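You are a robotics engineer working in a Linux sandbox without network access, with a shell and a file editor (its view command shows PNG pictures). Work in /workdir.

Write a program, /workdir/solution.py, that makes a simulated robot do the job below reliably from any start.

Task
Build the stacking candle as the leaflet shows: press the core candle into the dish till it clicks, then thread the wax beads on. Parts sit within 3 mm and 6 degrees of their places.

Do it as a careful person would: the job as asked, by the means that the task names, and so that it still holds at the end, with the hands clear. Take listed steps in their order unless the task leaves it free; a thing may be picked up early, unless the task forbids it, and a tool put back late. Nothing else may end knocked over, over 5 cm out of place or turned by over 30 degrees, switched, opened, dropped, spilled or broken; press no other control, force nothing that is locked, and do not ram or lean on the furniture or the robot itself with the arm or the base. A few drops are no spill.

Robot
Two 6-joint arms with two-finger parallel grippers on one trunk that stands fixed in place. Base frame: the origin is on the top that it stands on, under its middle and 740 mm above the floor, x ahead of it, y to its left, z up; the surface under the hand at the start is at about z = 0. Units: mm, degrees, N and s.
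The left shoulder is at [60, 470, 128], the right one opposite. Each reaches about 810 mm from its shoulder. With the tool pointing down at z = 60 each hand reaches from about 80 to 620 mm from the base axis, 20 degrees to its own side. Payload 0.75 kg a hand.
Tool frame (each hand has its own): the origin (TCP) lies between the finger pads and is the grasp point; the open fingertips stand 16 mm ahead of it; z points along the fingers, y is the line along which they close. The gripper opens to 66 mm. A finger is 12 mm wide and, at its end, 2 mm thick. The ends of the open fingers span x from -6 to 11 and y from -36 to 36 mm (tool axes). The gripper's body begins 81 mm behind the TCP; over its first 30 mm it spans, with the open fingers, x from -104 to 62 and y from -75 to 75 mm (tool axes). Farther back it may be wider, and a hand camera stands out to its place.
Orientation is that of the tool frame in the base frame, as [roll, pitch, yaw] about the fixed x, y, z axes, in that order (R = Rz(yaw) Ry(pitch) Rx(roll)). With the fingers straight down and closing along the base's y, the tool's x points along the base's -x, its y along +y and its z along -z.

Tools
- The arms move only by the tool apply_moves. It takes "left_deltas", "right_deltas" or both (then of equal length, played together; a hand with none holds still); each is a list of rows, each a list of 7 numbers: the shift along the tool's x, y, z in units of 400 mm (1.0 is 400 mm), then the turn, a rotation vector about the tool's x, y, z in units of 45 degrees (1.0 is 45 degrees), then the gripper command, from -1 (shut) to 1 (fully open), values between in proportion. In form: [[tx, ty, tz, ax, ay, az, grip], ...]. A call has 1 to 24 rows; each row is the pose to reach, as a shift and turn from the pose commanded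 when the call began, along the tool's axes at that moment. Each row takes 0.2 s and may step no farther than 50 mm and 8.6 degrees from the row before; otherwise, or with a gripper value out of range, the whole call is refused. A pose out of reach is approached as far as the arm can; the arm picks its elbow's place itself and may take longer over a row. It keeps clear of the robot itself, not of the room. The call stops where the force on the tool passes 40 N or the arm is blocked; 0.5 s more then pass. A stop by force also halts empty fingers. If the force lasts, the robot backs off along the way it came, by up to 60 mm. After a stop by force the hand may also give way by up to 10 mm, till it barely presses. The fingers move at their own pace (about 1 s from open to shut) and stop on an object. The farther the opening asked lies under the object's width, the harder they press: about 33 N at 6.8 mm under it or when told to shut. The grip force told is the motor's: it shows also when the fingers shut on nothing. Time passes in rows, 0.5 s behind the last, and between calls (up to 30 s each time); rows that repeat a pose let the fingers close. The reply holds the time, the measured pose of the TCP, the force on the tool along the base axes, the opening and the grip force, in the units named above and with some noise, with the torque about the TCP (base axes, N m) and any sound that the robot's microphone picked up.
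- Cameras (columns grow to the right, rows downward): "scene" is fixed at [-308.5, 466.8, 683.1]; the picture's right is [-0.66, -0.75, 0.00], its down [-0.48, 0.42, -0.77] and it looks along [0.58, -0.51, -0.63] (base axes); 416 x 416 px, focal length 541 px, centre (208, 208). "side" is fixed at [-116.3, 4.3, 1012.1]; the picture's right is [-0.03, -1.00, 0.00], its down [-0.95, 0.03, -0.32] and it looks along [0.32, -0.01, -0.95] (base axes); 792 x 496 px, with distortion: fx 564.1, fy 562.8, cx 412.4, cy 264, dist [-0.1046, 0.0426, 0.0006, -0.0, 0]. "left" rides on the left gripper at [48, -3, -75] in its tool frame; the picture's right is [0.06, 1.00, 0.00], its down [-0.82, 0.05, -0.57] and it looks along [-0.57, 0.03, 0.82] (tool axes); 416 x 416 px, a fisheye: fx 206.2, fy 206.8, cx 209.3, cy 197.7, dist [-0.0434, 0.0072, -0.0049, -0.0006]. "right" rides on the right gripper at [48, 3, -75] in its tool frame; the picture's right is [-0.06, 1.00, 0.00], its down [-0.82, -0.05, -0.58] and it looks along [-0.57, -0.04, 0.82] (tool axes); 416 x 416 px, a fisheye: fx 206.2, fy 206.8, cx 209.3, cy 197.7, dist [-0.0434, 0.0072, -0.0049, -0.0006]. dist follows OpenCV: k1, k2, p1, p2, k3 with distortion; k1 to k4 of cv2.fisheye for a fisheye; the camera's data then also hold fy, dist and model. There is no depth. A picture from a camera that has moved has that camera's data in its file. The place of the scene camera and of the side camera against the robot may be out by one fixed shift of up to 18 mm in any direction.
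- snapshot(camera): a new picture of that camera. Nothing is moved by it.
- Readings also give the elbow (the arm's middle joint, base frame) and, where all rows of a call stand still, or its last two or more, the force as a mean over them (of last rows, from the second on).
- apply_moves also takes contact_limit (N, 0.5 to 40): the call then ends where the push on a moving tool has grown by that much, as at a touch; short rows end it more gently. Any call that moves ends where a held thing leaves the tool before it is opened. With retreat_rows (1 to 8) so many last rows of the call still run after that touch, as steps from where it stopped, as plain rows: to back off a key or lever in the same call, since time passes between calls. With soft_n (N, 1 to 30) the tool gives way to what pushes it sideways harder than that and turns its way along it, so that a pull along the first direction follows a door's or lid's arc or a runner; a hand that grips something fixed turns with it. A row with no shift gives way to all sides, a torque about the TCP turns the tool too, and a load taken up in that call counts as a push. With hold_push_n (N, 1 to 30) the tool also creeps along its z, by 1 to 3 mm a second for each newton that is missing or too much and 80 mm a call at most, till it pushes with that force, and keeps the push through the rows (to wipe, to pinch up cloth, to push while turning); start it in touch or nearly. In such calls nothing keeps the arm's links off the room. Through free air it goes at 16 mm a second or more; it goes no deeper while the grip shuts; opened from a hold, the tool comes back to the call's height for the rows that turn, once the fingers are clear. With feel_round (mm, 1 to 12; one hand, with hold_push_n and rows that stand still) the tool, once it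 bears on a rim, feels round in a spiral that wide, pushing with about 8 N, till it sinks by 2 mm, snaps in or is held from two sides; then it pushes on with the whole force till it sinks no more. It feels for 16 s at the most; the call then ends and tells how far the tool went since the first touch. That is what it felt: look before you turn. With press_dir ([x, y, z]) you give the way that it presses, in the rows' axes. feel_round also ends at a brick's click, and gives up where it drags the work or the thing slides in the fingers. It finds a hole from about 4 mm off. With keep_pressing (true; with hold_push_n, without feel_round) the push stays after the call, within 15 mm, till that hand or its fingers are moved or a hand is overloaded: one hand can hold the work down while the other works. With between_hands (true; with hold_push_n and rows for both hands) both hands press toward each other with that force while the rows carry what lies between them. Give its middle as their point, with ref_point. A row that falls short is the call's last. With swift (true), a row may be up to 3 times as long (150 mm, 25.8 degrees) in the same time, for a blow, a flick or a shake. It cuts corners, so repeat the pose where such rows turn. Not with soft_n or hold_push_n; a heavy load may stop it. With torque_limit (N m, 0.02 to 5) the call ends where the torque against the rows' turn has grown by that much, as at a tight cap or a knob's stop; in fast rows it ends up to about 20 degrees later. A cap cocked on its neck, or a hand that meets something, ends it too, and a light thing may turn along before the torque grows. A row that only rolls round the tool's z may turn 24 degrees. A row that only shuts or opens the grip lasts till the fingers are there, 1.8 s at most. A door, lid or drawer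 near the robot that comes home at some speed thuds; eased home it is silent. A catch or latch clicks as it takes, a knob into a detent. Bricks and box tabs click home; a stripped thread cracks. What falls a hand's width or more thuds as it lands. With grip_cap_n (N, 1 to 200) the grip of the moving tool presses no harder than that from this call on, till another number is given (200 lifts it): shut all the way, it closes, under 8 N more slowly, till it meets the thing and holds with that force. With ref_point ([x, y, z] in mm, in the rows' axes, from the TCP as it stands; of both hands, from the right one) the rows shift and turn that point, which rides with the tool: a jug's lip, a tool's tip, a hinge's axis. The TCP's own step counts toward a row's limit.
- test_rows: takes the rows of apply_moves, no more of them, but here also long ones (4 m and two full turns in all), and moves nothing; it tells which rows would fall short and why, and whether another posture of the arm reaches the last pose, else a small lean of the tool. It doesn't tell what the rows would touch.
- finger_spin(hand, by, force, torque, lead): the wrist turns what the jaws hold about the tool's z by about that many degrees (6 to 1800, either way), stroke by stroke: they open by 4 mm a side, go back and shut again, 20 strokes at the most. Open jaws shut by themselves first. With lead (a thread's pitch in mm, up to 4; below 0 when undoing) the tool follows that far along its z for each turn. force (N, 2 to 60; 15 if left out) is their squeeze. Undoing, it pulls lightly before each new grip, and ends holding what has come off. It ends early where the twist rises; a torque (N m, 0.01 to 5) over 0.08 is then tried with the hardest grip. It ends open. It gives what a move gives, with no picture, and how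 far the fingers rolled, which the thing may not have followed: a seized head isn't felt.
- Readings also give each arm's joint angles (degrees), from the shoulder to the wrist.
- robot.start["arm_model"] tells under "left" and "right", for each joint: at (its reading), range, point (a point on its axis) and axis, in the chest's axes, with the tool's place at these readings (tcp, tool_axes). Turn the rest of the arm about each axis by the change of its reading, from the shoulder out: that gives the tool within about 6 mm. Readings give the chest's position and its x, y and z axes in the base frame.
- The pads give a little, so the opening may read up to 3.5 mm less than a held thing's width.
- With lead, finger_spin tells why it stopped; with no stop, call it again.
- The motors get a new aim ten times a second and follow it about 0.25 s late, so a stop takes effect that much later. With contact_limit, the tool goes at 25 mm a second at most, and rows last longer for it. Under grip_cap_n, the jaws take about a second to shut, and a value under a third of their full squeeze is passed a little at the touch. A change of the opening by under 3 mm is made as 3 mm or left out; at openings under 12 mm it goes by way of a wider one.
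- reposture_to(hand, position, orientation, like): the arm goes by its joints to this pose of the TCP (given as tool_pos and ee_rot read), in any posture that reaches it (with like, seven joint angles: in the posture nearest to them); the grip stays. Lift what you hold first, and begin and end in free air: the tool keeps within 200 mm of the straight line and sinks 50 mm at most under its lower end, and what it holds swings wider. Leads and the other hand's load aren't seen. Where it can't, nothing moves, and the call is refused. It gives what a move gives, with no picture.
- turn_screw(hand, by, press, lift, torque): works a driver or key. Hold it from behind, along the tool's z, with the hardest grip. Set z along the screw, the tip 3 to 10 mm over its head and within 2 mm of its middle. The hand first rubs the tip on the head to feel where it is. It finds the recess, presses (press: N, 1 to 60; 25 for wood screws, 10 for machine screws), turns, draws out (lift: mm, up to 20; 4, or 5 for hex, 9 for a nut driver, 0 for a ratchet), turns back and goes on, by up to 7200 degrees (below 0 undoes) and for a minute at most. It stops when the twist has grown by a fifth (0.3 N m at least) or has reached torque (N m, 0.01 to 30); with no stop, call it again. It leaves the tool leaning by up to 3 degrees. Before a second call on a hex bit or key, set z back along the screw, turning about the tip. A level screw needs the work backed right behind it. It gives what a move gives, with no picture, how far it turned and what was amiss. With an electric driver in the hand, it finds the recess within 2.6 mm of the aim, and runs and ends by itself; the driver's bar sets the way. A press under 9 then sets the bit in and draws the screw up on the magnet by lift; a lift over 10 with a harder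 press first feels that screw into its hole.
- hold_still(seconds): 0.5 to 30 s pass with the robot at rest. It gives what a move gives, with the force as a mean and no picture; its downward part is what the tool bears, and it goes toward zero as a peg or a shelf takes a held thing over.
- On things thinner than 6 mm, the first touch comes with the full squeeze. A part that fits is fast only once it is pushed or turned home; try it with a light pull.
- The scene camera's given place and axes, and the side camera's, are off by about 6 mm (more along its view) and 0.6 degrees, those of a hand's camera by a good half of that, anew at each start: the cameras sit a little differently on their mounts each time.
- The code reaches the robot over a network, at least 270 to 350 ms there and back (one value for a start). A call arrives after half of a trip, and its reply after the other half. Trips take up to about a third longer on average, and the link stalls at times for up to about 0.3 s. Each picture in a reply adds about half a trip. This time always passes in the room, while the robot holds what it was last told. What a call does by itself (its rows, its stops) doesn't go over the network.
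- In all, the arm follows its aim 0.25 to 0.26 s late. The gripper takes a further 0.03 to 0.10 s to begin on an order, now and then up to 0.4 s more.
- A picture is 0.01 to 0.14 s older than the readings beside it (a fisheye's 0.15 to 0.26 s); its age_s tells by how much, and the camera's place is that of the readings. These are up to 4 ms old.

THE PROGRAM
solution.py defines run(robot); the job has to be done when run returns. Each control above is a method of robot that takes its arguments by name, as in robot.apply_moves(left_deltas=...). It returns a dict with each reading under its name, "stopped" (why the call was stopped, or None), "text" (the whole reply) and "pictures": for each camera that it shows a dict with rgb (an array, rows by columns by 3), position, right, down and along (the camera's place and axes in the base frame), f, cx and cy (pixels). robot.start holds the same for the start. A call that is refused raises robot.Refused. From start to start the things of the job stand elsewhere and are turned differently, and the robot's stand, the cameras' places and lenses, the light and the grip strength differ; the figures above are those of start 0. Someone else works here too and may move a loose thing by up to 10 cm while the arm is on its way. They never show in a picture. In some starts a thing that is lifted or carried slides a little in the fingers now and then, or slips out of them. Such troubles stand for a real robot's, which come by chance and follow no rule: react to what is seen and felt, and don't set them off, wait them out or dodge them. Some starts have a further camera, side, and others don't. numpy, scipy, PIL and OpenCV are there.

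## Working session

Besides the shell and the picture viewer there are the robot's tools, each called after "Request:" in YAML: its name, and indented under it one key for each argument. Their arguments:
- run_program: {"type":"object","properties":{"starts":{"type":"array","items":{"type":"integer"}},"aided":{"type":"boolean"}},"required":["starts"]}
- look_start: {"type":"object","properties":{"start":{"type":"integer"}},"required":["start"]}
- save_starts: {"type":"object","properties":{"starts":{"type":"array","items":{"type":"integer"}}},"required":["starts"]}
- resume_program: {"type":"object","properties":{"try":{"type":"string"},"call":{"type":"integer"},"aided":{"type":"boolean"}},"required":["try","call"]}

Start 0 reads:
clock: 0.0
left_tool_pos: [374.9, 350.6, 243.1]
left_ee_rot: [179.7, -0.5, 179.9]
left_ft_force: [-0.2, 1.0, -0.7]
left_torque: [-0.01, 0.01, 0.01]
left_gripper_width: 66.1
left_grip_force: 0.1
left_joint angles: [20.8, -3.9, 0.0, 91.7, -0.1, 92.8, 20.7]
left_elbow: [96.9, 456.0, 431.0]
right_tool_pos: [395.8, -470.3, 204.5]
right_ee_rot: [-179.9, -0.6, -179.8]
right_ft_force: [-0.5, -0.2, 0.9]
right_torque: [0.05, -0.02, 0.01]
right_gripper_width: 66.1
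right_grip_force: 0.1
right_joint angles: [0.0, -3.9, 0.0, 99.1, -0.2, 85.4, -0.2]
right_elbow: [99.2, -470.1, 431.0]
chest position: [0.0, 0.1, 127.9]
chest axes: [[1.0, 0.0, 0.0], [0.0, 1.0, 0.0], [0.0, 0.0, 1.0]]
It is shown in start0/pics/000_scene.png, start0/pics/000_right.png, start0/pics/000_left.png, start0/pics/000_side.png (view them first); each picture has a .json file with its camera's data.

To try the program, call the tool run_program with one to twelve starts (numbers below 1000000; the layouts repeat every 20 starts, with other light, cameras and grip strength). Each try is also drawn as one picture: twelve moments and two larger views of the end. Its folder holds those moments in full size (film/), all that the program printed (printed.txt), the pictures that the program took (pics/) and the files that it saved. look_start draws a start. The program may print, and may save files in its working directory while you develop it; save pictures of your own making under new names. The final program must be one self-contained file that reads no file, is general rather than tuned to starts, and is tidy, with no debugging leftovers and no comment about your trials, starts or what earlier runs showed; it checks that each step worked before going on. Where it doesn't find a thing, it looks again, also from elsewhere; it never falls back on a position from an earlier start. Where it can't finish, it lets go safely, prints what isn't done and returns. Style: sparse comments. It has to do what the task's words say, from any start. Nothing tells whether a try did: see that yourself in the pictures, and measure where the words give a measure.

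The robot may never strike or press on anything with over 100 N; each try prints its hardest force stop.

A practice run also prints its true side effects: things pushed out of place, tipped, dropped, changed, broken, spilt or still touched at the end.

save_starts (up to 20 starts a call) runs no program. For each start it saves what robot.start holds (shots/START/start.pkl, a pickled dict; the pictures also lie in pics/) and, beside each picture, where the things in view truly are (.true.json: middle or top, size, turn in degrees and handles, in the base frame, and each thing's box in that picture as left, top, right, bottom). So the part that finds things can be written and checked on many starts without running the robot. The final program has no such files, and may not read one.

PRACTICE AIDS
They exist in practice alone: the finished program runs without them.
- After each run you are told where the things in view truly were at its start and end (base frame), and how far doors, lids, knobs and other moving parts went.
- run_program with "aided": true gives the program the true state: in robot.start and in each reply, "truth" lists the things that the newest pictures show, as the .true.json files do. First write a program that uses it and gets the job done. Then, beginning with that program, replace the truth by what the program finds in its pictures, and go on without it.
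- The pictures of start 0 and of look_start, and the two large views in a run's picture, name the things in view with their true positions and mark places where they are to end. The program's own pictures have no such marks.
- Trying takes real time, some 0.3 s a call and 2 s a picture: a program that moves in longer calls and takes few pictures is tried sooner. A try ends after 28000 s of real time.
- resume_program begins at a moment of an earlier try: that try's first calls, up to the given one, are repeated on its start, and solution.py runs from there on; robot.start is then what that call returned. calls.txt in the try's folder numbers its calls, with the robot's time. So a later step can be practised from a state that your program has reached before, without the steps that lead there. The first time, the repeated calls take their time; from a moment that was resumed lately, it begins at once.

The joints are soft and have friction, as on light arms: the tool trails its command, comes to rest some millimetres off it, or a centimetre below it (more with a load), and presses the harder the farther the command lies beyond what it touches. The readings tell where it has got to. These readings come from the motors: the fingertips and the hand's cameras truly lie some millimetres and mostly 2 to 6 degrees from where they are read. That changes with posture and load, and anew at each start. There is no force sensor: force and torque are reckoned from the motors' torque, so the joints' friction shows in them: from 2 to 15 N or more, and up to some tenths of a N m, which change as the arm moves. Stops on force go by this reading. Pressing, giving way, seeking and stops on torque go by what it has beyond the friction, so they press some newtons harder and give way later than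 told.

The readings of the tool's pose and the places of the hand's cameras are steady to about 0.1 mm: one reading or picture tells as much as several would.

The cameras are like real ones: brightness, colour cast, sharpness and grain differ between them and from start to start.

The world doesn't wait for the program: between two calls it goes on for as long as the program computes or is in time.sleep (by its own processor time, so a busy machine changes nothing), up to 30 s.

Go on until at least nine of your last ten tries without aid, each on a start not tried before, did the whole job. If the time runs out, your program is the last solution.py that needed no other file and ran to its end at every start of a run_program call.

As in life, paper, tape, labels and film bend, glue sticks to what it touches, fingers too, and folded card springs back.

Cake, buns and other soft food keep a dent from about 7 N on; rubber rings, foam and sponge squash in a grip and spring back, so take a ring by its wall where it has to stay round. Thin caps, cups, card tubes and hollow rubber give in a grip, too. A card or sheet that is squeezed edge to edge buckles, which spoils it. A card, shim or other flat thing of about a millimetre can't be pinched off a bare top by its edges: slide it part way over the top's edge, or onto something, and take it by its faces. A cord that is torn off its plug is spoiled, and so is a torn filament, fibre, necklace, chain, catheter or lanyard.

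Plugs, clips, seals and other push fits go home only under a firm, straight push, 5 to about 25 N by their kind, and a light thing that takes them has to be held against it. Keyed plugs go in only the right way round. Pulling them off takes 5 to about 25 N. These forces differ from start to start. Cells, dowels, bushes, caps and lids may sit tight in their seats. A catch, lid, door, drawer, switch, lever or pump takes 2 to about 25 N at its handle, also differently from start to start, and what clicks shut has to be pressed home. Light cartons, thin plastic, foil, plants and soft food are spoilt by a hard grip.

```bash
cd /workdir; ls -laR . | head -60; for f in start0/pics/*.json; do echo $f; cat $f; echo; done; nproc; free -g; python3 -c "import cv2, scipy, numpy; print(cv2.__version__, scipy.__version__, numpy.__version__)"; python3 --version
```

```text
.:
total 16
drwxr-xr-x  4 agent agent 4096 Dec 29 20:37 .
drwxr-xr-x 22 root  root  4096 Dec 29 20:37 ..
drwxr-xr-x  2 agent agent 4096 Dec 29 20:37 pics
drwxr-xr-x  3 agent agent 4096 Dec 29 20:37 start0

./pics:
total 8
drwxr-xr-x 2 agent agent 4096 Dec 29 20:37 .
drwxr-xr-x 4 agent agent 4096 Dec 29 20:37 ..

./start0:
total 12
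drwxr-xr-x 3 agent agent 4096 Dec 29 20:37 .
drwxr-xr-x 4 agent agent 4096 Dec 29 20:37 ..
drwxr-xr-x 2 agent agent 4096 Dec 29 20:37 pics

./start0/pics:
total 1368
drwxr-xr-x 2 agent agent   4096 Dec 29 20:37 .
drwxr-xr-x 3 agent agent   4096 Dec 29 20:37 ..
-rw-r--r-- 1 agent agent    271 Jan  1  1970 000_left.json
-rw-r--r-- 1 agent agent 222161 Jan  1  1970 000_left.png
-rw-r--r-- 1 agent agent    275 Jan  1  1970 000_right.json
-rw-r--r-- 1 agent agent 277838 Jan  1  1970 000_right.png
-rw-r--r-- 1 agent agent    196 Jan  1  1970 000_scene.json
-rw-r--r-- 1 agent agent 278366 Jan  1  1970 000_scene.png
-rw-r--r-- 1 agent agent    272 Jan  1  1970 000_side.json
-rw-r--r-- 1 agent agent 590829 Jan  1  1970 000_side.png
start0/pics/000_left.json
{"position": [328.3, 347.4, 319.6], "right": [-0.0578, 0.9983, 0.0064], "down": [0.8224, 0.044, 0.5671], "along": [0.5659, 0.038, -0.8236], "f": 206.2, "cx": 209.3, "cy": 197.7, "fy": 206.8, "dist": [-0.0434, 0.0072, -0.0049, -0.0006], "model": "fisheye", "age_s": 0.226}
start0/pics/000_right.json
{"position": [349.4, -467.7, 279.1], "right": [0.0559, 0.9984, -0.0029], "down": [0.8229, -0.0444, 0.5665], "along": [0.5655, -0.034, -0.8241], "f": 206.2, "cx": 209.3, "cy": 197.7, "fy": 206.8, "dist": [-0.0434, 0.0072, -0.0049, -0.0006], "model": "fisheye", "age_s": 0.245}
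start0/pics/000_scene.json
{"position": [-308.5, 466.8, 683.1], "right": [-0.6569, -0.754, 0.0], "down": [-0.4772, 0.4157, -0.7742], "along": [0.5838, -0.5086, -0.6329], "f": 540.7, "cx": 208.0, "cy": 208.0, "age_s": 0.126}
start0/pics/000_side.json
{"position": [-116.3, 4.3, 1012.1], "right": [-0.0276, -0.9996, 0.0], "down": [-0.9474, 0.0262, -0.3189], "along": [0.3188, -0.0088, -0.9478], "f": 564.1, "cx": 412.4, "cy": 264.0, "fy": 562.8, "dist": [-0.1046, 0.0426, 0.0006, -0.0, 0], "model": "radial", "age_s": 0.116}
2
               total        used        free      shared  buff/cache   available
Mem:               3           0           3           0           0           3
Swap:              0           0           0
4.12.0 1.16.1 2.3.5
Python 3.13.15
```

View /workdir/start0/pics/000_scene.png

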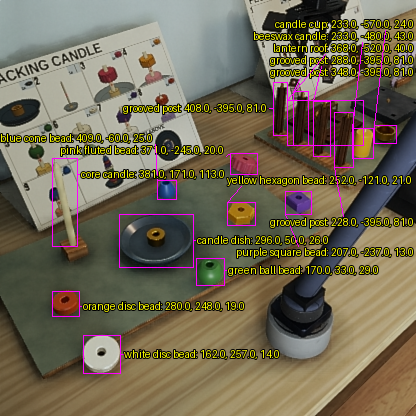

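View /workdir/start0/pics/000_side.png

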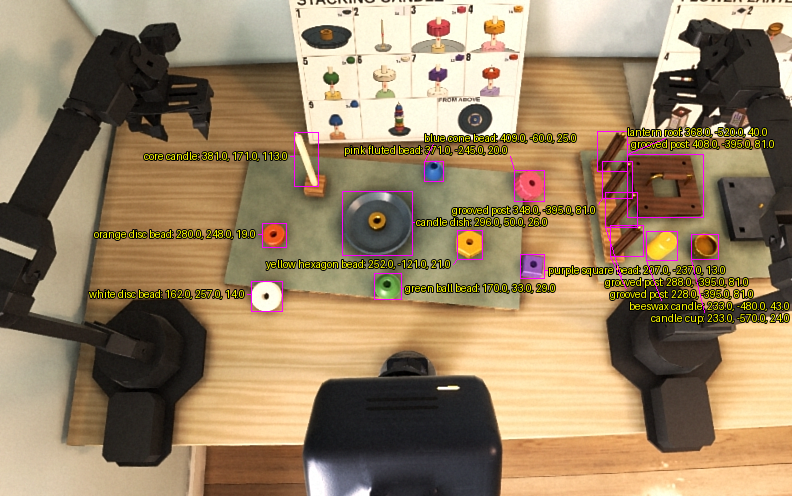

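View /workdir/start0/pics/000_left.png

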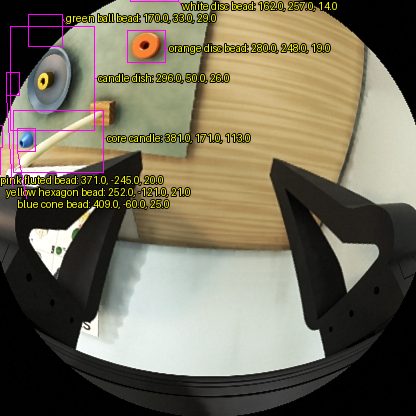

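View /workdir/start0/pics/000_right.png

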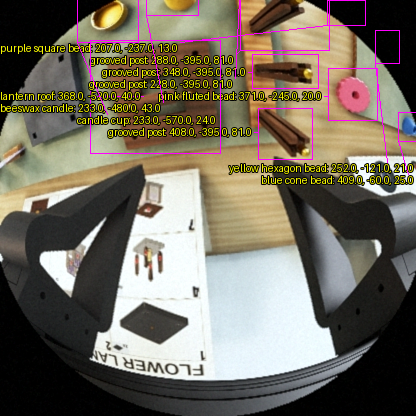

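Request:
save_starts:
  starts: [0,1,2,3,4,5,6,7,8,9,10,11,12,13,14,15,16,17,18,19]

```text
shots/0: start.pkl, pics/000_scene.true.json, pics/000_right.true.json, pics/000_left.true.json, pics/000_side.true.json
shots/1: start.pkl, pics/000_scene.true.json, pics/000_right.true.json, pics/000_left.true.json, pics/000_side.true.json
shots/2: start.pkl, pics/000_scene.true.json, pics/000_right.true.json, pics/000_left.true.json, pics/000_side.true.json
shots/3: start.pkl, pics/000_scene.true.json, pics/000_right.true.json, pics/000_left.true.json, pics/000_side.true.json
shots/4: start.pkl, pics/000_scene.true.json, pics/000_right.true.json, pics/000_left.true.json, pics/000_side.true.json
shots/5: start.pkl, pics/000_scene.true.json, pics/000_right.true.json, pics/000_left.true.json, pics/000_side.true.json
shots/6: start.pkl, pics/000_scene.true.json, pics/000_right.true.json, pics/000_left.true.json, pics/000_side.true.json
shots/7: start.pkl, pics/000_scene.true.json, pics/000_right.true.json, pics/000_left.true.json, pics/000_side.true.json
shots/8: start.pkl, pics/000_scene.true.json, pics/000_right.true.json, pics/000_left.true.json, pics/000_side.true.json
shots/9: start.pkl, pics/000_scene.true.json, pics/000_right.true.json, pics/000_left.true.json, pics/000_side.true.json
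shots/10: start.pkl, pics/000_scene.true.json, pics/000_right.true.json, pics/000_left.true.json, pics/000_side.true.json
shots/11: start.pkl, pics/000_scene.true.json, pics/000_right.true.json, pics/000_left.true.json, pics/000_side.true.json
shots/12: start.pkl, pics/000_scene.true.json, pics/000_right.true.json, pics/000_left.true.json, pics/000_side.true.json
shots/13: start.pkl, pics/000_scene.true.json, pics/000_right.true.json, pics/000_left.true.json, pics/000_side.true.json
shots/14: start.pkl, pics/000_scene.true.json, pics/000_right.true.json, pics/000_left.true.json, pics/000_side.true.json
shots/15: start.pkl, pics/000_scene.true.json, pics/000_right.true.json, pics/000_left.true.json, pics/000_side.true.json
shots/16: start.pkl, pics/000_scene.true.json, pics/000_right.true.json, pics/000_left.true.json, pics/000_side.true.json
shots/17: start.pkl, pics/000_scene.true.json, pics/000_right.true.json, pics/000_left.true.json, pics/000_side.true.json
shots/18: start.pkl, pics/000_scene.true.json, pics/000_right.true.json, pics/000_left.true.json, pics/000_side.true.json
shots/19: start.pkl, pics/000_scene.true.json, pics/000_right.true.json, pics/000_left.true.json, pics/000_side.true.json
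```

```bash
cd /workdir; ls -la shots/0 shots/0/pics; cat shots/0/pics/000_side.true.json; echo; python3 -c "
import pickle
d=pickle.load(open('shots/0/start.pkl','rb'))
for k,v in d.items():
    if k=='pictures':
        for c,p in v.items(): print(c,{a:(b if a!='rgb' else b.shape) for a,b in p.items()})
    else: print(k,':',v)
"
```

```text
shots/0:
total 2692
drwxr-xr-x  3 agent agent    4096 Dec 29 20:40 .
drwxr-xr-x 22 agent agent    4096 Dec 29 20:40 ..
drwxr-xr-x  2 agent agent    4096 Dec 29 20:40 pics
-rw-r--r--  1 agent agent 2741307 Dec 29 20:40 start.pkl

shots/0/pics:
total 1372
drwxr-xr-x 2 agent agent   4096 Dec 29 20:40 .
drwxr-xr-x 3 agent agent   4096 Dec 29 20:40 ..
-rw-r--r-- 1 agent agent    271 Jan  1  1970 000_left.json
-rw-r--r-- 1 agent agent 218621 Jan  1  1970 000_left.png
-rw-r--r-- 1 agent agent   2513 Jan  1  1970 000_left.true.json
-rw-r--r-- 1 agent agent    275 Jan  1  1970 000_right.json
-rw-r--r-- 1 agent agent 274732 Jan  1  1970 000_right.png
-rw-r--r-- 1 agent agent   2606 Jan  1  1970 000_right.true.json
-rw-r--r-- 1 agent agent    196 Jan  1  1970 000_scene.json
-rw-r--r-- 1 agent agent 260998 Jan  1  1970 000_scene.png
-rw-r--r-- 1 agent agent   2760 Jan  1  1970 000_scene.true.json
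-rw-r--r-- 1 agent agent    272 Jan  1  1970 000_side.json
-rw-r--r-- 1 agent agent 599306 Jan  1  1970 000_side.png
-rw-r--r-- 1 agent agent   2767 Jan  1  1970 000_side.true.json
{"time_s": 0.0, "things": [{"name": "candle dish", "centre": [296.0, 50.0, 26.0], "size": [132.0, 132.0, 30.0], "yaw": -97.0, "tilt": 0, "foot_top_z": [11.0, 41.0], "box": [342, 191, 412, 255]}, {"name": "pink fluted bead", "centre": [371.0, -245.0, 20.0], "size": [56.0, 56.0, 24.0], "yaw": -133.0, "tilt": 20, "foot_top_z": [-5.0, 45.0], "box": [514, 170, 544, 201]}, {"name": "yellow hexagon bead", "centre": [252.0, -121.0, 21.0], "size": [53.0, 46.0, 20.0], "yaw": -3.0, "tilt": 0, "foot_top_z": [11.0, 31.0], "box": [457, 230, 482, 259]}, {"name": "green ball bead", "centre": [170.0, 33.0, 29.0], "size": [47.0, 47.0, 35.0], "yaw": 17.0, "tilt": 0, "foot_top_z": [11.0, 46.0], "box": [374, 273, 401, 299]}, {"name": "white disc bead", "centre": [162.0, 257.0, 14.0], "size": [54.0, 54.0, 16.0], "yaw": -56.0, "tilt": 16, "foot_top_z": [-3.0, 32.0], "box": [251, 281, 282, 311]}, {"name": "purple square bead", "centre": [207.0, -237.0, 13.0], "size": [36.0, 36.0, 26.0], "yaw": -10.0, "tilt": 0, "foot_top_z": [0.0, 26.0], "box": [520, 254, 544, 278]}, {"name": "orange disc bead", "centre": [280.0, 248.0, 19.0], "size": [42.0, 42.0, 16.0], "yaw": -170.0, "tilt": 0, "foot_top_z": [11.0, 27.0], "box": [262, 223, 286, 247]}, {"name": "blue cone bead", "centre": [409.0, -60.0, 25.0], "size": [38.0, 38.0, 28.0], "yaw": -139.0, "tilt": 0, "foot_top_z": [11.0, 39.0], "box": [424, 161, 443, 181]}, {"name": "core candle", "centre": [381.0, 171.0, 113.0], "size": [12.0, 12.0, 205.0], "yaw": -97.0, "tilt": 0, "foot_top_z": [11.0, 216.0], "box": [294, 132, 318, 186]}, {"name": "grooved post", "centre": [408.0, -395.0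, 81.0], "size": [16.0, 16.0, 139.0], "yaw": -90.0, "tilt": 0, "foot_top_z": [11.0, 150.0], "box": [597, 131, 627, 171]}, {"name": "grooved post", "centre": [348.0, -395.0, 81.0], "size": [16.0, 16.0, 139.0], "yaw": -90.0, "tilt": 0, "foot_top_z": [11.0, 150.0], "box": [602, 161, 632, 198]}, {"name": "grooved post", "centre": [288.0, -395.0, 81.0], "size": [16.0, 16.0, 139.0], "yaw": -90.0, "tilt": 0, "foot_top_z": [11.0, 150.0], "box": [605, 192, 637, 227]}, {"name": "lantern roof", "centre": [368.0, -520.0, 40.0], "size": [130.0, 130.0, 58.0], "yaw": -90.0, "tilt": 0, "foot_top_z": [11.0, 69.0], "box": [627, 154, 703, 217]}, {"name": "grooved post", "centre": [228.0, -395.0, 81.0], "size": [16.0, 16.0, 139.0], "yaw": -90.0, "tilt": 0, "foot_top_z": [11.0, 150.0], "box": [610, 225, 643, 256]}, {"name": "beeswax candle", "centre": [233.0, -480.0, 43.0], "size": [38.0, 38.0, 64.0], "yaw": -90.0, "tilt": 0, "foot_top_z": [11.0, 75.0], "box": [646, 231, 677, 260]}, {"name": "candle cup", "centre": [233.0, -570.0, 24.0], "size": [46.0, 46.0, 26.0], "yaw": -90.0, "tilt": 0, "foot_top_z": [11.0, 37.0], "box": [691, 234, 718, 259]}]}
stopped : None
text : clock: 0.0
left_tool_pos: [374.9, 350.6, 243.1]
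left_ee_rot: [179.7, -0.5, 179.9]
left_ft_force: [-0.2, 1.0, -0.7]
left_torque: [-0.01, 0.01, 0.01]
left_gripper_width: 66.1
left_grip_force: 0.1
left_joint angles: [20.8, -3.9, 0.0, 91.7, -0.1, 92.8, 20.7]
left_elbow: [96.9, 456.0, 431.0]
right_tool_pos: [395.8, -470.3, 204.5]
right_ee_rot: [-179.9, -0.6, -179.8]
right_ft_force: [-0.5, -0.2, 0.9]
right_torque: [0.05, -0.02, 0.01]
right_gripper_width: 66.1
right_grip_force: 0.1
right_joint angles: [0.0, -3.9, 0.0, 99.1, -0.2, 85.4, -0.2]
right_elbow: [99.2, -470.1, 431.0]
chest position: [0.0, 0.1, 127.9]
chest axes: [[1.0, 0.0, 0.0], [0.0, 1.0, 0.0], [0.0, 0.0, 1.0]]
clock : 0.0
left_tool_pos : [374.9, 350.6, 243.1]
left_ee_rot : [179.7, -0.5, 179.9]
left_ft_force : [-0.2, 1.0, -0.7]
left_torque : [-0.01, 0.01, 0.01]
left_gripper_width : 66.1
left_grip_force : 0.1
left_joint angles : [20.8, -3.9, 0.0, 91.7, -0.1, 92.8, 20.7]
left_elbow : [96.9, 456.0, 431.0]
right_tool_pos : [395.8, -470.3, 204.5]
right_ee_rot : [-179.9, -0.6, -179.8]
right_ft_force : [-0.5, -0.2, 0.9]
right_torque : [0.05, -0.02, 0.01]
right_gripper_width : 66.1
right_grip_force : 0.1
right_joint angles : [0.0, -3.9, 0.0, 99.1, -0.2, 85.4, -0.2]
right_elbow : [99.2, -470.1, 431.0]
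chest position : [0.0, 0.1, 127.9]
chest axes : [[1.0, 0.0, 0.0], [0.0, 1.0, 0.0], [0.0, 0.0, 1.0]]
scene {'position': array([-308.5,  466.8,  683.1]), 'right': array([-0.6569, -0.754 ,  0.    ]), 'down': array([-0.4772,  0.4157, -0.7742]), 'along': array([ 0.5838, -0.5086, -0.6329]), 'f': 540.7, 'cx': 208.0, 'cy': 208.0, 'age_s': 0.126, 'rgb': (416, 416, 3)}
right {'position': array([ 349.4, -467.7,  279.1]), 'right': array([ 0.0559,  0.9984, -0.0029]), 'down': array([ 0.8229, -0.0444,  0.5665]), 'along': array([ 0.5655, -0.034 , -0.8241]), 'f': 206.2, 'cx': 209.3, 'cy': 197.7, 'fy': 206.8, 'dist': array([-0.0434,  0.0072, -0.0049, -0.0006]), 'model': 'fisheye', 'age_s': 0.245, 'rgb': (416, 416, 3)}
left {'position': array([328.3, 347.4, 319.6]), 'right': array([-0.0578,  0.9983,  0.0064]), 'down': array([0.8224, 0.044 , 0.5671]), 'along': array([ 0.5659,  0.038 , -0.8236]), 'f': 206.2, 'cx': 209.3, 'cy': 197.7, 'fy': 206.8, 'dist': array([-0.0434,  0.0072, -0.0049, -0.0006]), 'model': 'fisheye', 'age_s': 0.226, 'rgb': (416, 416, 3)}
side {'position': array([-116.3,    4.3, 1012.1]), 'right': array([-0.0276, -0.9996,  0.    ]), 'down': array([-0.9474,  0.0262, -0.3189]), 'along': array([ 0.3188, -0.0088, -0.9478]), 'f': 564.1, 'cx': 412.4, 'cy': 264.0, 'fy': 562.8, 'dist': array([-0.1046,  0.0426,  0.0006, -0.    ,  0.    ]), 'model': 'radial', 'age_s': 0.116, 'rgb': (496, 792, 3)}
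arm_model : {'left': {'at': [20.83, -3.87, 0.0, 91.71, -0.09, 92.83, 20.65], 'range': [[-175.0, 175.0], [-104.0, 70.0], [0.0, 0.0], [2.0, 178.0], [-175.0, 175.0], [-105.0, 126.0], [-175.0, 175.0]], 'point': [[60.0, 470.0, -48.0], [60.0, 470.0, 0.0], [60.0, 470.0, 0.0], [96.6, 456.1, 303.4], [283.4, 385.0, 310.9], [376.8, 349.5, 314.7], [375.7, 350.0, 210.0]], 'axis': [[0.0, 0.0, -1.0], [0.3557, 0.9346, 0.0], [0.0, 0.0, 0.0], [0.3557, 0.9346, 0.0], [-0.9339, 0.3554, -0.0378], [0.3556, 0.9346, 0.0016], [0.0102, -0.0056, 0.9999]], 'slides': [False, False, False, False, False, False, False], 'tcp': [374.8, 350.6, 115.0], 'tool_axes': [[-1.0, 0.0023, 0.0094], [0.0024, 1.0, 0.0056], [-0.0094, 0.0056, -0.9999]]}, 'right': {'at': [0.05, -3.86, 0.0, 99.06, -0.15, 85.42, -0.18], 'range': [[-175.0, 175.0], [-104.0, 70.0], [0.0, 0.0], [2.0, 178.0], [-175.0, 175.0], [-105.0, 126.0], [-175.0, 175.0]], 'point': [[60.0, -470.0, -48.0], [60.0, -470.0, 0.0], [60.0, -470.0, 0.0], [99.2, -470.0, 303.4], [298.4, -469.8, 285.3], [398.0, -469.7, 276.2], [396.8, -470.0, 171.5]], 'axis': [[0.0, 0.0, 1.0], [-0.0008, 1.0, 0.0], [0.0, 0.0, 0.0], [-0.0008, 1.0, 0.0], [0.9959, 0.0008, -0.0906], [-0.001, 1.0, -0.0026], [-0.0108, -0.0027, -0.9999]], 'slides': [False, False, False, False, False, False, False], 'tcp': [395.9, -470.3, 76.5], 'tool_axes': [[-0.9999, -0.0034, 0.01], [-0.0034, 1.0, -0.0026], [-0.01, -0.0027, -0.9999]]}}
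```

```bash
cd /workdir; python3 -c "
import pickle, numpy as np, cv2
ims=[]
for s in range(20):
    d=pickle.load(open(f'shots/{s}/start.pkl','rb'))
    print(s, list(d['pictures'].keys()), d['left_tool_pos'], d['right_tool_pos'], d['pictures']['scene']['position'], d['pictures']['scene']['along'], d['pictures']['scene']['f'], d['pictures'].get('side',{}).get('position'))
    im=d['pictures']['scene']['rgb'].copy()
    cv2.putText(im,str(s),(5,20),0,0.7,(255,255,0),2)
    ims.append(im)
for k in range(2):
  M=np.vstack([np.hstack(ims[k*10+r*4:k*10+r*4+4] if r<2 else ims[k*10+8:k*10+10]+[ims[0]*0]*2) for r in range(3)])
  cv2.imwrite(f'/tmp/m{k}.png',M[:,:,::-1])
"
```

```text
0 ['scene', 'right', 'left', 'side'] [374.9, 350.6, 243.1] [395.8, -470.3, 204.5] [-308.5  466.8  683.1] [ 0.5838 -0.5086 -0.6329] 540.7 [-116.3    4.3 1012.1]
1 ['scene', 'right', 'left', 'side'] [392.5, 392.5, 294.7] [350.9, -50.9, 240.2] [-185.2  473.7  851.4] [ 0.4122 -0.4588 -0.7871] 487.3 [  66.2  -65.  1061.1]
2 ['scene', 'right', 'left', 'side'] [374.0, 370.2, 274.8] [289.0, -20.9, 240.4] [-229.4  490.1  793.3] [ 0.5784 -0.4539 -0.6777] 571.5 [  52.1  -27.5 1071. ]
3 ['scene', 'right', 'left', 'side'] [323.4, 352.1, 243.7] [395.9, -469.6, 204.8] [-337.4  424.   735.1] [ 0.6364 -0.4306 -0.64  ] 419.7 [  24.1 -122.6 1068. ]
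4 ['scene', 'right', 'left', 'side'] [299.4, 190.5, 275.0] [351.2, -51.6, 241.4] [-322.1  485.3  614.9] [ 0.5815 -0.6121 -0.5359] 391.5 [ -45.6 -141.8 1312.3]
5 ['scene', 'right', 'left', 'side'] [286.1, 305.6, 330.2] [290.1, -9.5, 240.8] [-36.  440.3 864.6] [ 0.2876 -0.4466 -0.8473] 493.5 [ -72.2   -0.  1351.2]
6 ['scene', 'right', 'left', 'side'] [284.0, 433.7, 271.7] [396.2, -470.1, 204.7] [-513.2 -782.   897.8] [ 0.5937  0.5766 -0.5613] 459.7 [ -54.7  -50.1 1065.8]
7 ['scene', 'right', 'left', 'side'] [269.9, 319.7, 348.9] [395.8, -470.6, 205.0] [ -745.9 -1193.5   984.6] [ 0.5786  0.6592 -0.4803] 571.5 [  -3.5  198.  1022.8]
8 ['scene', 'right', 'left', 'side'] [275.1, 316.0, 354.8] [289.2, -7.6, 240.4] [-227.5  457.9  717.2] [ 0.5706 -0.4253 -0.7025] 553.6 [467.7  34.8 969.8]
9 ['scene', 'right', 'left', 'side'] [345.1, 237.6, 243.2] [290.2, -7.1, 238.8] [-259.6  421.6  767.4] [ 0.5431 -0.4328 -0.7195] 571.5 [ -98.3  -58.9 1373.6]
10 ['scene', 'right', 'left', 'side'] [307.5, 431.6, 355.8] [396.0, -469.9, 204.1] [-260.9 -638.1  741.8] [ 0.5345  0.6577 -0.5309] 317.1 [  17.1  -94.1 1107.3]
11 ['scene', 'right', 'left', 'side'] [274.6, 316.6, 363.6] [396.1, -469.2, 204.6] [-216.4  415.6  822.6] [ 0.5158 -0.3737 -0.7709] 485.7 [  23.4 -290.9 1044.5]
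12 ['scene', 'right', 'left', 'side'] [264.5, 324.7, 351.9] [396.0, -469.2, 204.9] [-522.3 -857.6 1417.9] [ 0.4603  0.4922 -0.7389] 571.5 [-108.    -4.8 1008.5]
13 ['scene', 'right', 'left', 'side'] [316.6, 273.1, 283.0] [288.6, -29.7, 241.4] [-110.9  384.4  819. ] [ 0.366  -0.3248 -0.8721] 495.1 [ -70.9  -25.4 1291.8]
14 ['scene', 'right', 'left', 'side'] [311.3, 280.5, 340.3] [289.7, -15.7, 244.0] [-182.3  481.4  729.9] [ 0.4578 -0.5452 -0.7022] 417.5 [-255.2   65.4 1261.3]
15 ['scene', 'right', 'left', 'side'] [329.5, 326.7, 307.7] [395.6, -469.7, 204.6] [-221.9 -681.2  681.3] [ 0.5261  0.652  -0.546 ] 353.8 [  23.    80.2 1045.3]
16 ['scene', 'right', 'left', 'side'] [403.0, 329.0, 243.4] [289.3, -21.1, 241.6] [-272.   487.4  782.4] [ 0.5647 -0.4178 -0.7117] 520.0 [-269.9   39.5 1341.9]
17 ['scene', 'right', 'left', 'side'] [345.0, 236.8, 243.2] [289.5, -19.3, 240.7] [ 402.  -654.7  573.2] [-0.1348  0.8007 -0.5837] 537.6 [-4.65e+01 -4.00e-01  9.25e+02]
18 ['scene', 'right', 'left', 'side'] [334.6, 118.0, 263.7] [340.1, -99.8, 242.2] [ 522.2 -995.3  844.4] [-0.1974  0.7599 -0.6194] 571.5 [  78.3 -235.8  971.9]
19 ['scene', 'right', 'left', 'side'] [306.5, 285.8, 316.7] [289.3, -24.1, 241.0] [-93.8 373.6 839.5] [ 0.4134 -0.3599 -0.8364] 467.3 [ -63.   -84.8 1300.8]
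```

View /tmp/m0.png

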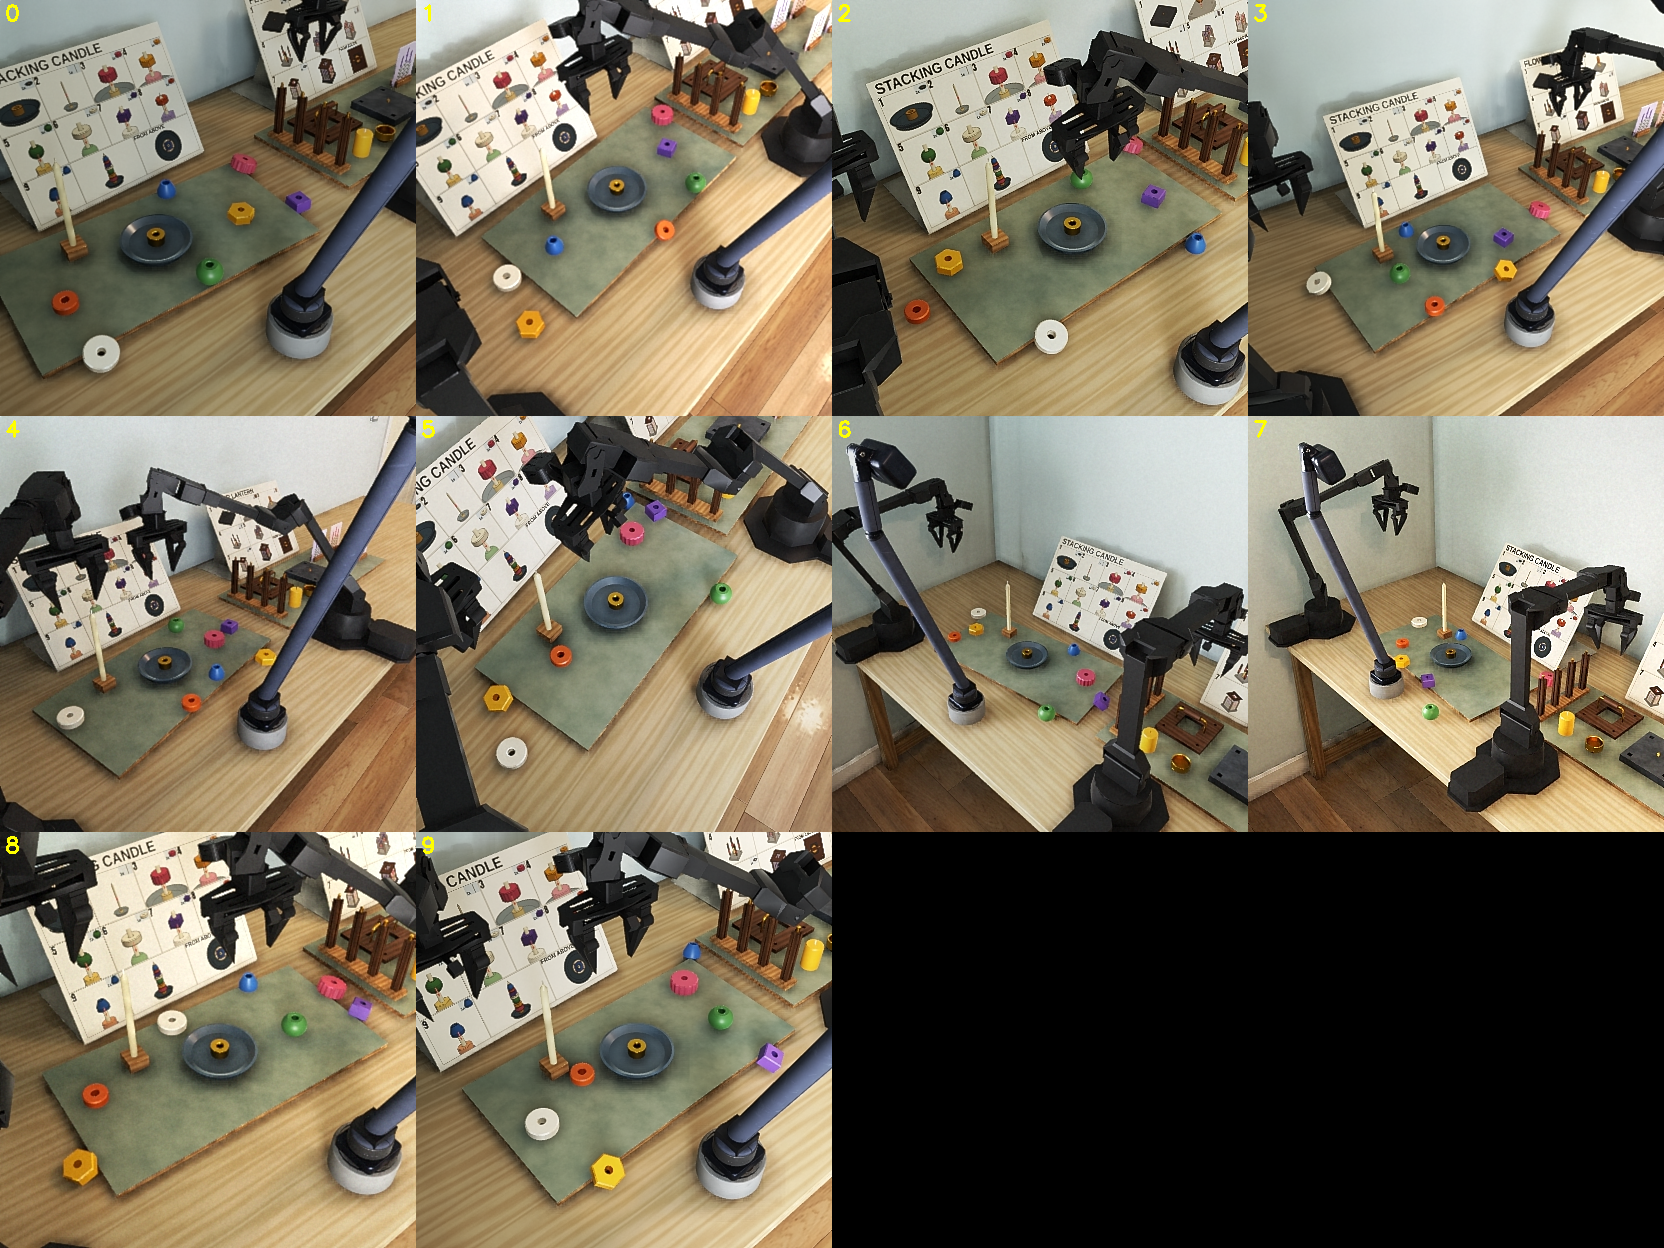

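View /tmp/m1.png

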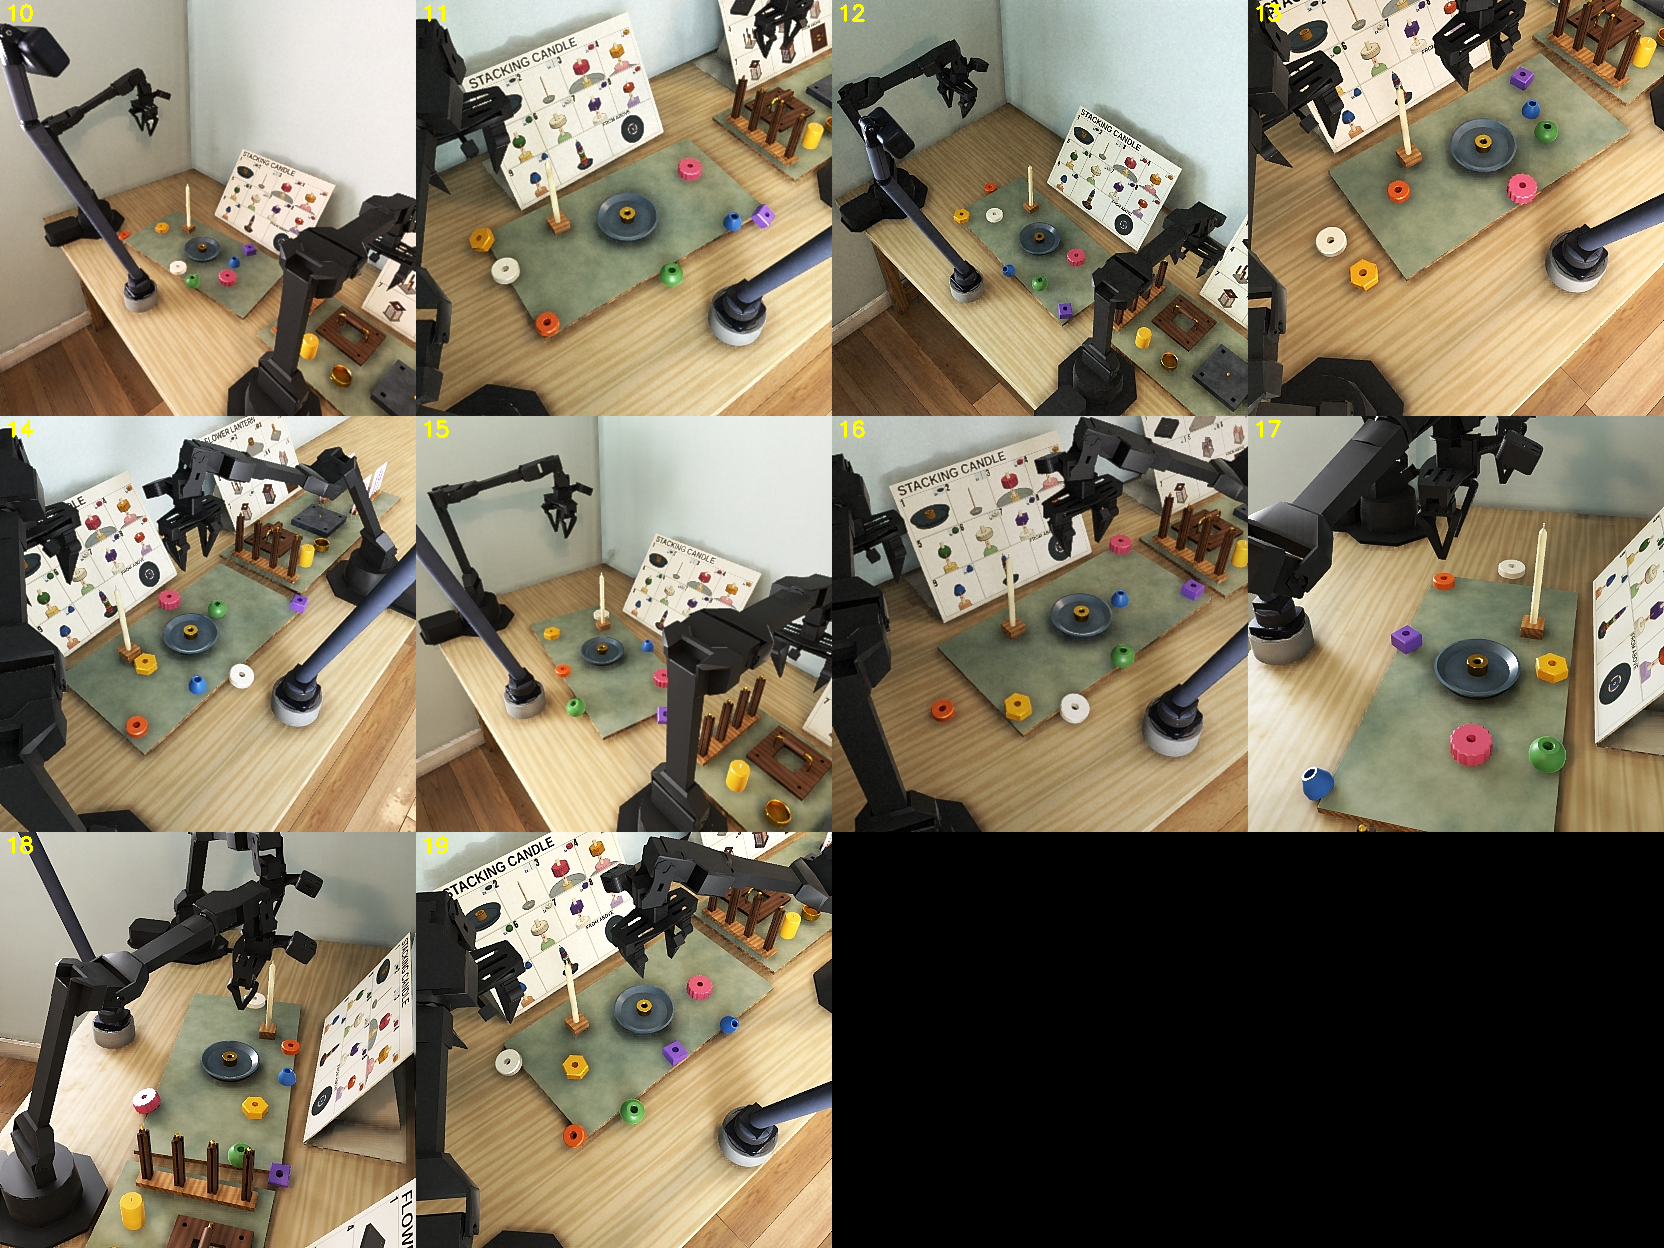

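```bash
cd /workdir; python3 -c "
import json,glob
for s in range(20):
    T={}
    for f in glob.glob(f'shots/{s}/pics/*.true.json'):
        for t in json.load(open(f))['things']:
            T[(t['name'],tuple(t['centre']))]=t
    print('---',s)
    print('  '+' | '.join(f\"{t['name'].split()[0]}{[int(v) for v in t['centre']]} y{int(t['yaw'])} t{t['tilt']}\" for k,t in sorted(T.items()) if 'bead' in k[0] or k[0] in('core candle','candle dish')))
    if s in (0,5): print([(t['name'],t['centre'],t['size']) for t in T.values()])
"
python3 -c "
import pickle, numpy as np, cv2
ims=[]
for s in (1,2,3,8,11,18):
    d=pickle.load(open(f'/workdir/shots/{s}/start.pkl','rb'))
    im=d['pictures']['side']['rgb'].copy()
    print(im.shape)
    ims.append(im)
M=np.vstack([np.hstack(ims[r*2:r*2+2]) for r in range(3)])
cv2.imwrite('/tmp/m.png',M[:,:,::-1])
"
```

```text
--- 0
  blue[409, -60, 25] y-139 t0 | candle[296, 50, 26] y-97 t0 | core[381, 171, 113] y-97 t0 | green[170, 33, 29] y17 t0 | orange[280, 248, 19] y-170 t0 | pink[371, -245, 20] y-133 t20 | purple[207, -237, 13] y-10 t0 | white[162, 257, 14] y-56 t16 | yellow[252, -121, 21] y-3 t0
[('candle dish', [296.0, 50.0, 26.0], [132.0, 132.0, 30.0]), ('pink fluted bead', [371.0, -245.0, 20.0], [56.0, 56.0, 24.0]), ('yellow hexagon bead', [252.0, -121.0, 21.0], [53.0, 46.0, 20.0]), ('green ball bead', [170.0, 33.0, 29.0], [47.0, 47.0, 35.0]), ('white disc bead', [162.0, 257.0, 14.0], [54.0, 54.0, 16.0]), ('purple square bead', [207.0, -237.0, 13.0], [36.0, 36.0, 26.0]), ('orange disc bead', [280.0, 248.0, 19.0], [42.0, 42.0, 16.0]), ('blue cone bead', [409.0, -60.0, 25.0], [38.0, 38.0, 28.0]), ('core candle', [381.0, 171.0, 113.0], [12.0, 12.0, 205.0]), ('grooved post', [408.0, -395.0, 81.0], [16.0, 16.0, 139.0]), ('grooved post',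 [348.0, -395.0, 81.0], [16.0, 16.0, 139.0]), ('grooved post', [288.0, -395.0, 81.0], [16.0, 16.0, 139.0]), ('lantern roof', [368.0, -520.0, 40.0], [130.0, 130.0, 58.0]), ('grooved post', [228.0, -395.0, 81.0], [16.0, 16.0, 139.0]), ('beeswax candle', [233.0, -480.0, 43.0], [38.0, 38.0, 64.0]), ('candle cup', [233.0, -570.0, 24.0], [46.0, 46.0, 26.0])]
--- 1
  blue[299, 153, 25] y-24 t0 | candle[300, -41, 26] y-89 t0 | core[368, 90, 113] y-89 t0 | green[180, -171, 29] y-106 t0 | orange[154, -29, 17] y47 t33 | pink[382, -304, 23] y34 t0 | purple[299, -218, 24] y107 t0 | white[318, 263, 8] y-179 t0 | yellow[209, 299, 10] y-140 t0
--- 2
  blue[190, -198, 14] y-18 t0 | candle[355, -31, 26] y-90 t0 | core[425, 99, 113] y-90 t0 | green[453, -141, 29] y-71 t0 | orange[380, 292, 8] y-56 t0 | pink[482, -313, 21] y103 t23 | purple[323, -221, 24] y-161 t0 | white[197, 149, 14] y-21 t16 | yellow[432, 196, 21] y37 t0
--- 3
  blue[382, 78, 25] y-39 t0 | candle[279, 30, 26] y-86 t0 | core[339, 165, 113] y-86 t0 | green[254, 164, 29] y-65 t0 | orange[140, 142, 19] y-141 t0 | pink[254, -265, 18] y16 t16 | purple[219, -110, 24] y-167 t0 | white[340, 325, 15] y-175 t17 | yellow[135, -47, 18] y-62 t21
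--- 4
  blue[177, -57, 25] y-112 t0 | candle[284, 12, 26] y-84 t0 | core[339, 149, 113] y-84 t0 | green[395, -126, 29] y-118 t0 | orange[149, 55, 19] y-127 t0 | pink[275, -155, 23] y27 t0 | purple[285, -228, 24] y99 t0 | white[300, 258, 19] y-74 t0 | yellow[136, -199, 10] y-72 t0
--- 5
  blue[425, -322, 14] y-85 t0 | candle[276, -50, 26] y-93 t0 | core[352, 77, 113] y-93 t0 | green[107, -197, 18] y-36 t0 | orange[299, 111, 19] y46 t0 | pink[352, -230, 23] y-7 t0 | purple[343, -320, 24] y-22 t0 | white[259, 309, 8] y100 t0 | yellow[344, 244, 16] y93 t14
[('candle dish', [276.0, -50.0, 26.0], [132.0, 132.0, 30.0]), ('pink fluted bead', [352.0, -230.0, 23.0], [56.0, 56.0, 24.0]), ('yellow hexagon bead', [344.0, 244.0, 16.0], [53.0, 46.0, 20.0]), ('green ball bead', [107.0, -197.0, 18.0], [47.0, 47.0, 35.0]), ('white disc bead', [259.0, 309.0, 8.0], [54.0, 54.0, 16.0]), ('purple square bead', [343.0, -320.0, 24.0], [36.0, 36.0, 26.0]), ('orange disc bead', [299.0, 111.0, 19.0], [42.0, 42.0, 16.0]), ('blue cone bead', [425.0, -322.0, 14.0], [38.0, 38.0, 28.0]), ('core candle', [352.0, 77.0, 113.0], [12.0, 12.0, 205.0]), ('stacking candle work board', [276.0, -50.0, 17.0], [550.0, 280.0, 33.0]), ('stacking candle leaflet', [575.0, -23.0, 133.0], [420.0, 193.0, 265.0]), ('grooved post', [288.0, -395.0, 81.0], [16.0, 16.0, 139.0]), ('grooved post', [348.0, -395.0, 81.0], [16.0, 16.0, 139.0]), ('grooved post', [228.0, -395.0, 81.0], [16.0, 16.0, 139.0]), ('grooved post', [408.0, -395.0, 81.0], [16.0, 16.0, 139.0])]
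--- 6
  blue[403, -40, 25] y84 t0 | candle[273, 43, 26] y-82 t0 | core[325, 181, 113] y-82 t0 | green[139, -170, 18] y-97 t0 | orange[179, 292, 19] y77 t0 | pink[322, -155, 23] y103 t0 | purple[278, -249, 20] y28 t37 | white[338, 363, 8] y55 t0 | yellow[256, 272, 21] y-12 t0
--- 7
  blue[352, 67, 25] y72 t0 | candle[238, -13, 26] y-94 t0 | core[317, 112, 113] y-94 t0 | green[15, -187, 18] y28 t180 | orange[174, 158, 19] y-144 t0 | pink[377, -296, 18] y126 t15 | purple[97, -73, 24] y-29 t0 | white[303, 234, 19] y-83 t0 | yellow[104, 69, 21] y-170 t0
--- 8
  blue[418, -125, 25] y-45 t0 | candle[296, 41, 26] y-93 t0 | core[372, 168, 113] y-93 t0 | green[268, -109, 29] y-159 t0 | orange[341, 261, 19] y148 t0 | pink[310, -251, 19] y-173 t16 | purple[231, -248, 19] y-152 t18 | white[413, 63, 19] y165 t0 | yellow[238, 343, 16] y93 t14
--- 9
  blue[418, -318, 20] y54 t21 | candle[261, -33, 26] y-88 t0 | core[327, 99, 113] y-88 t0 | green[227, -208, 29] y127 t0 | orange[283, 71, 19] y97 t0 | pink[347, -227, 23] y133 t0 | purple[105, -211, 19] y-59 t25 | white[239, 182, 19] y25 t0 | yellow[105, 153, 18] y-79 t22
--- 10
  blue[318, -73, 25] y-55 t0 | candle[272, 46, 26] y-80 t0 | core[317, 186, 113] y-80 t0 | green[150, -59, 29] y-140 t0 | orange[105, 318, 8] y-141 t0 | pink[247, -115, 23] y-52 t0 | purple[402, -62, 24] y157 t0 | white[156, 28, 19] y101 t0 | yellow[235, 253, 21] y-141 t0
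--- 11
  blue[164, -150, 25] y167 t0 | candle[303, 27, 26] y-92 t0 | core[379, 154, 113] y-92 t0 | green[140, 39, 18] y163 t0 | orange[192, 290, 19] y116 t0 | pink[334, -176, 23] y48 t0 | purple[137, -213, 20] y-71 t32 | white[341, 299, 19] y140 t0 | yellow[438, 304, 19] y46 t25
--- 12
  blue[123, -42, 22] y-82 t35 | candle[274, -23, 26] y-94 t0 | core[353, 102, 113] y-94 t0 | green[157, -149, 29] y-68 t0 | orange[319, 274, 8] y-113 t0 | pink[307, -153, 23] y-100 t0 | purple[146, -266, 24] y143 t0 | white[241, 159, 19] y10 t0 | yellow[159, 229, 21] y158 t0
--- 13
  blue[293, -190, 25] y-22 t0 | candle[287, -46, 26] y-95 t0 | core[368, 77, 113] y-95 t0 | green[228, -163, 29] y-82 t0 | orange[317, 143, 19] y153 t0 | pink[166, -34, 23] y101 t0 | purple[365, -234, 24] y12 t0 | white[320, 296, 8] y-118 t0 | yellow[228, 290, 10] y-93 t0
--- 14
  blue[181, 100, 25] y-49 t0 | candle[288, 2, 26] y-92 t0 | core[361, 130, 113] y-92 t0 | green[294, -104, 29] y-12 t0 | orange[205, 252, 19] y101 t0 | pink[414, -56, 23] y-81 t0 | purple[149, -256, 24] y13 t0 | white[127, 17, 14] y-172 t14 | yellow[306, 131, 21] y28 t0
--- 15
  blue[398, -29, 25] y172 t0 | candle[268, 34, 26] y-99 t0 | core[357, 151, 113] y-99 t0 | green[85, -107, 21] y-47 t19 | orange[133, 36, 19] y171 t0 | pink[331, -167, 23] y-35 t0 | purple[243, -263, 18] y-40 t23 | white[394, 212, 19] y169 t0 | yellow[198, 215, 21] y-9 t0
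--- 16
  blue[301, -154, 25] y-42 t0 | candle[307, -46, 26] y-86 t0 | core[367, 88, 113] y-86 t0 | green[169, -37, 29] y139 t0 | orange[279, 306, 8] y-139 t0 | pink[447, -290, 23] y-1 t0 | purple[224, -302, 24] y9 t0 | white[135, 111, 14] y97 t15 | yellow[195, 195, 21] y-25 t0
--- 17
  blue[163, -266, 20] y-30 t24 | candle[334, -31, 26] y-94 t0 | core[412, 93, 113] y-94 t0 | green[444, -184, 29] y-64 t0 | orange[235, 217, 19] y-105 t0 | pink[345, -180, 23] y9 t0 | purple[209, 22, 24] y-126 t0 | white[360, 302, 8] y-125 t0 | yellow[447, -6, 21] y99 t0
--- 18
  blue[428, -66, 25] y-97 t0 | candle[298, -51, 26] y-86 t0 | core[359, 83, 113] y-86 t0 | green[379, -311, 29] y30 t0 | orange[420, 39, 19] y-92 t0 | pink[159, -212, 20] y-125 t21 | purple[455, -329, 19] y-179 t29 | white[303, 206, 19] y-178 t0 | yellow[379, -175, 21] y-48 t0
--- 19
  blue[188, -166, 22] y-22 t37 | candle[337, -51, 26] y-90 t0 | core[407, 79, 113] y-90 t0 | green[176, 125, 21] y-25 t15 | orange[212, 236, 15] y67 t22 | pink[301, -187, 23] y-18 t0 | purple[215, -25, 24] y82 t0 | white[426, 240, 15] y-28 t16 | yellow[324, 147, 21] y164 t0
(496, 792, 3)
(496, 792, 3)
(496, 792, 3)
(496, 792, 3)
(496, 792, 3)
(496, 792, 3)
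```

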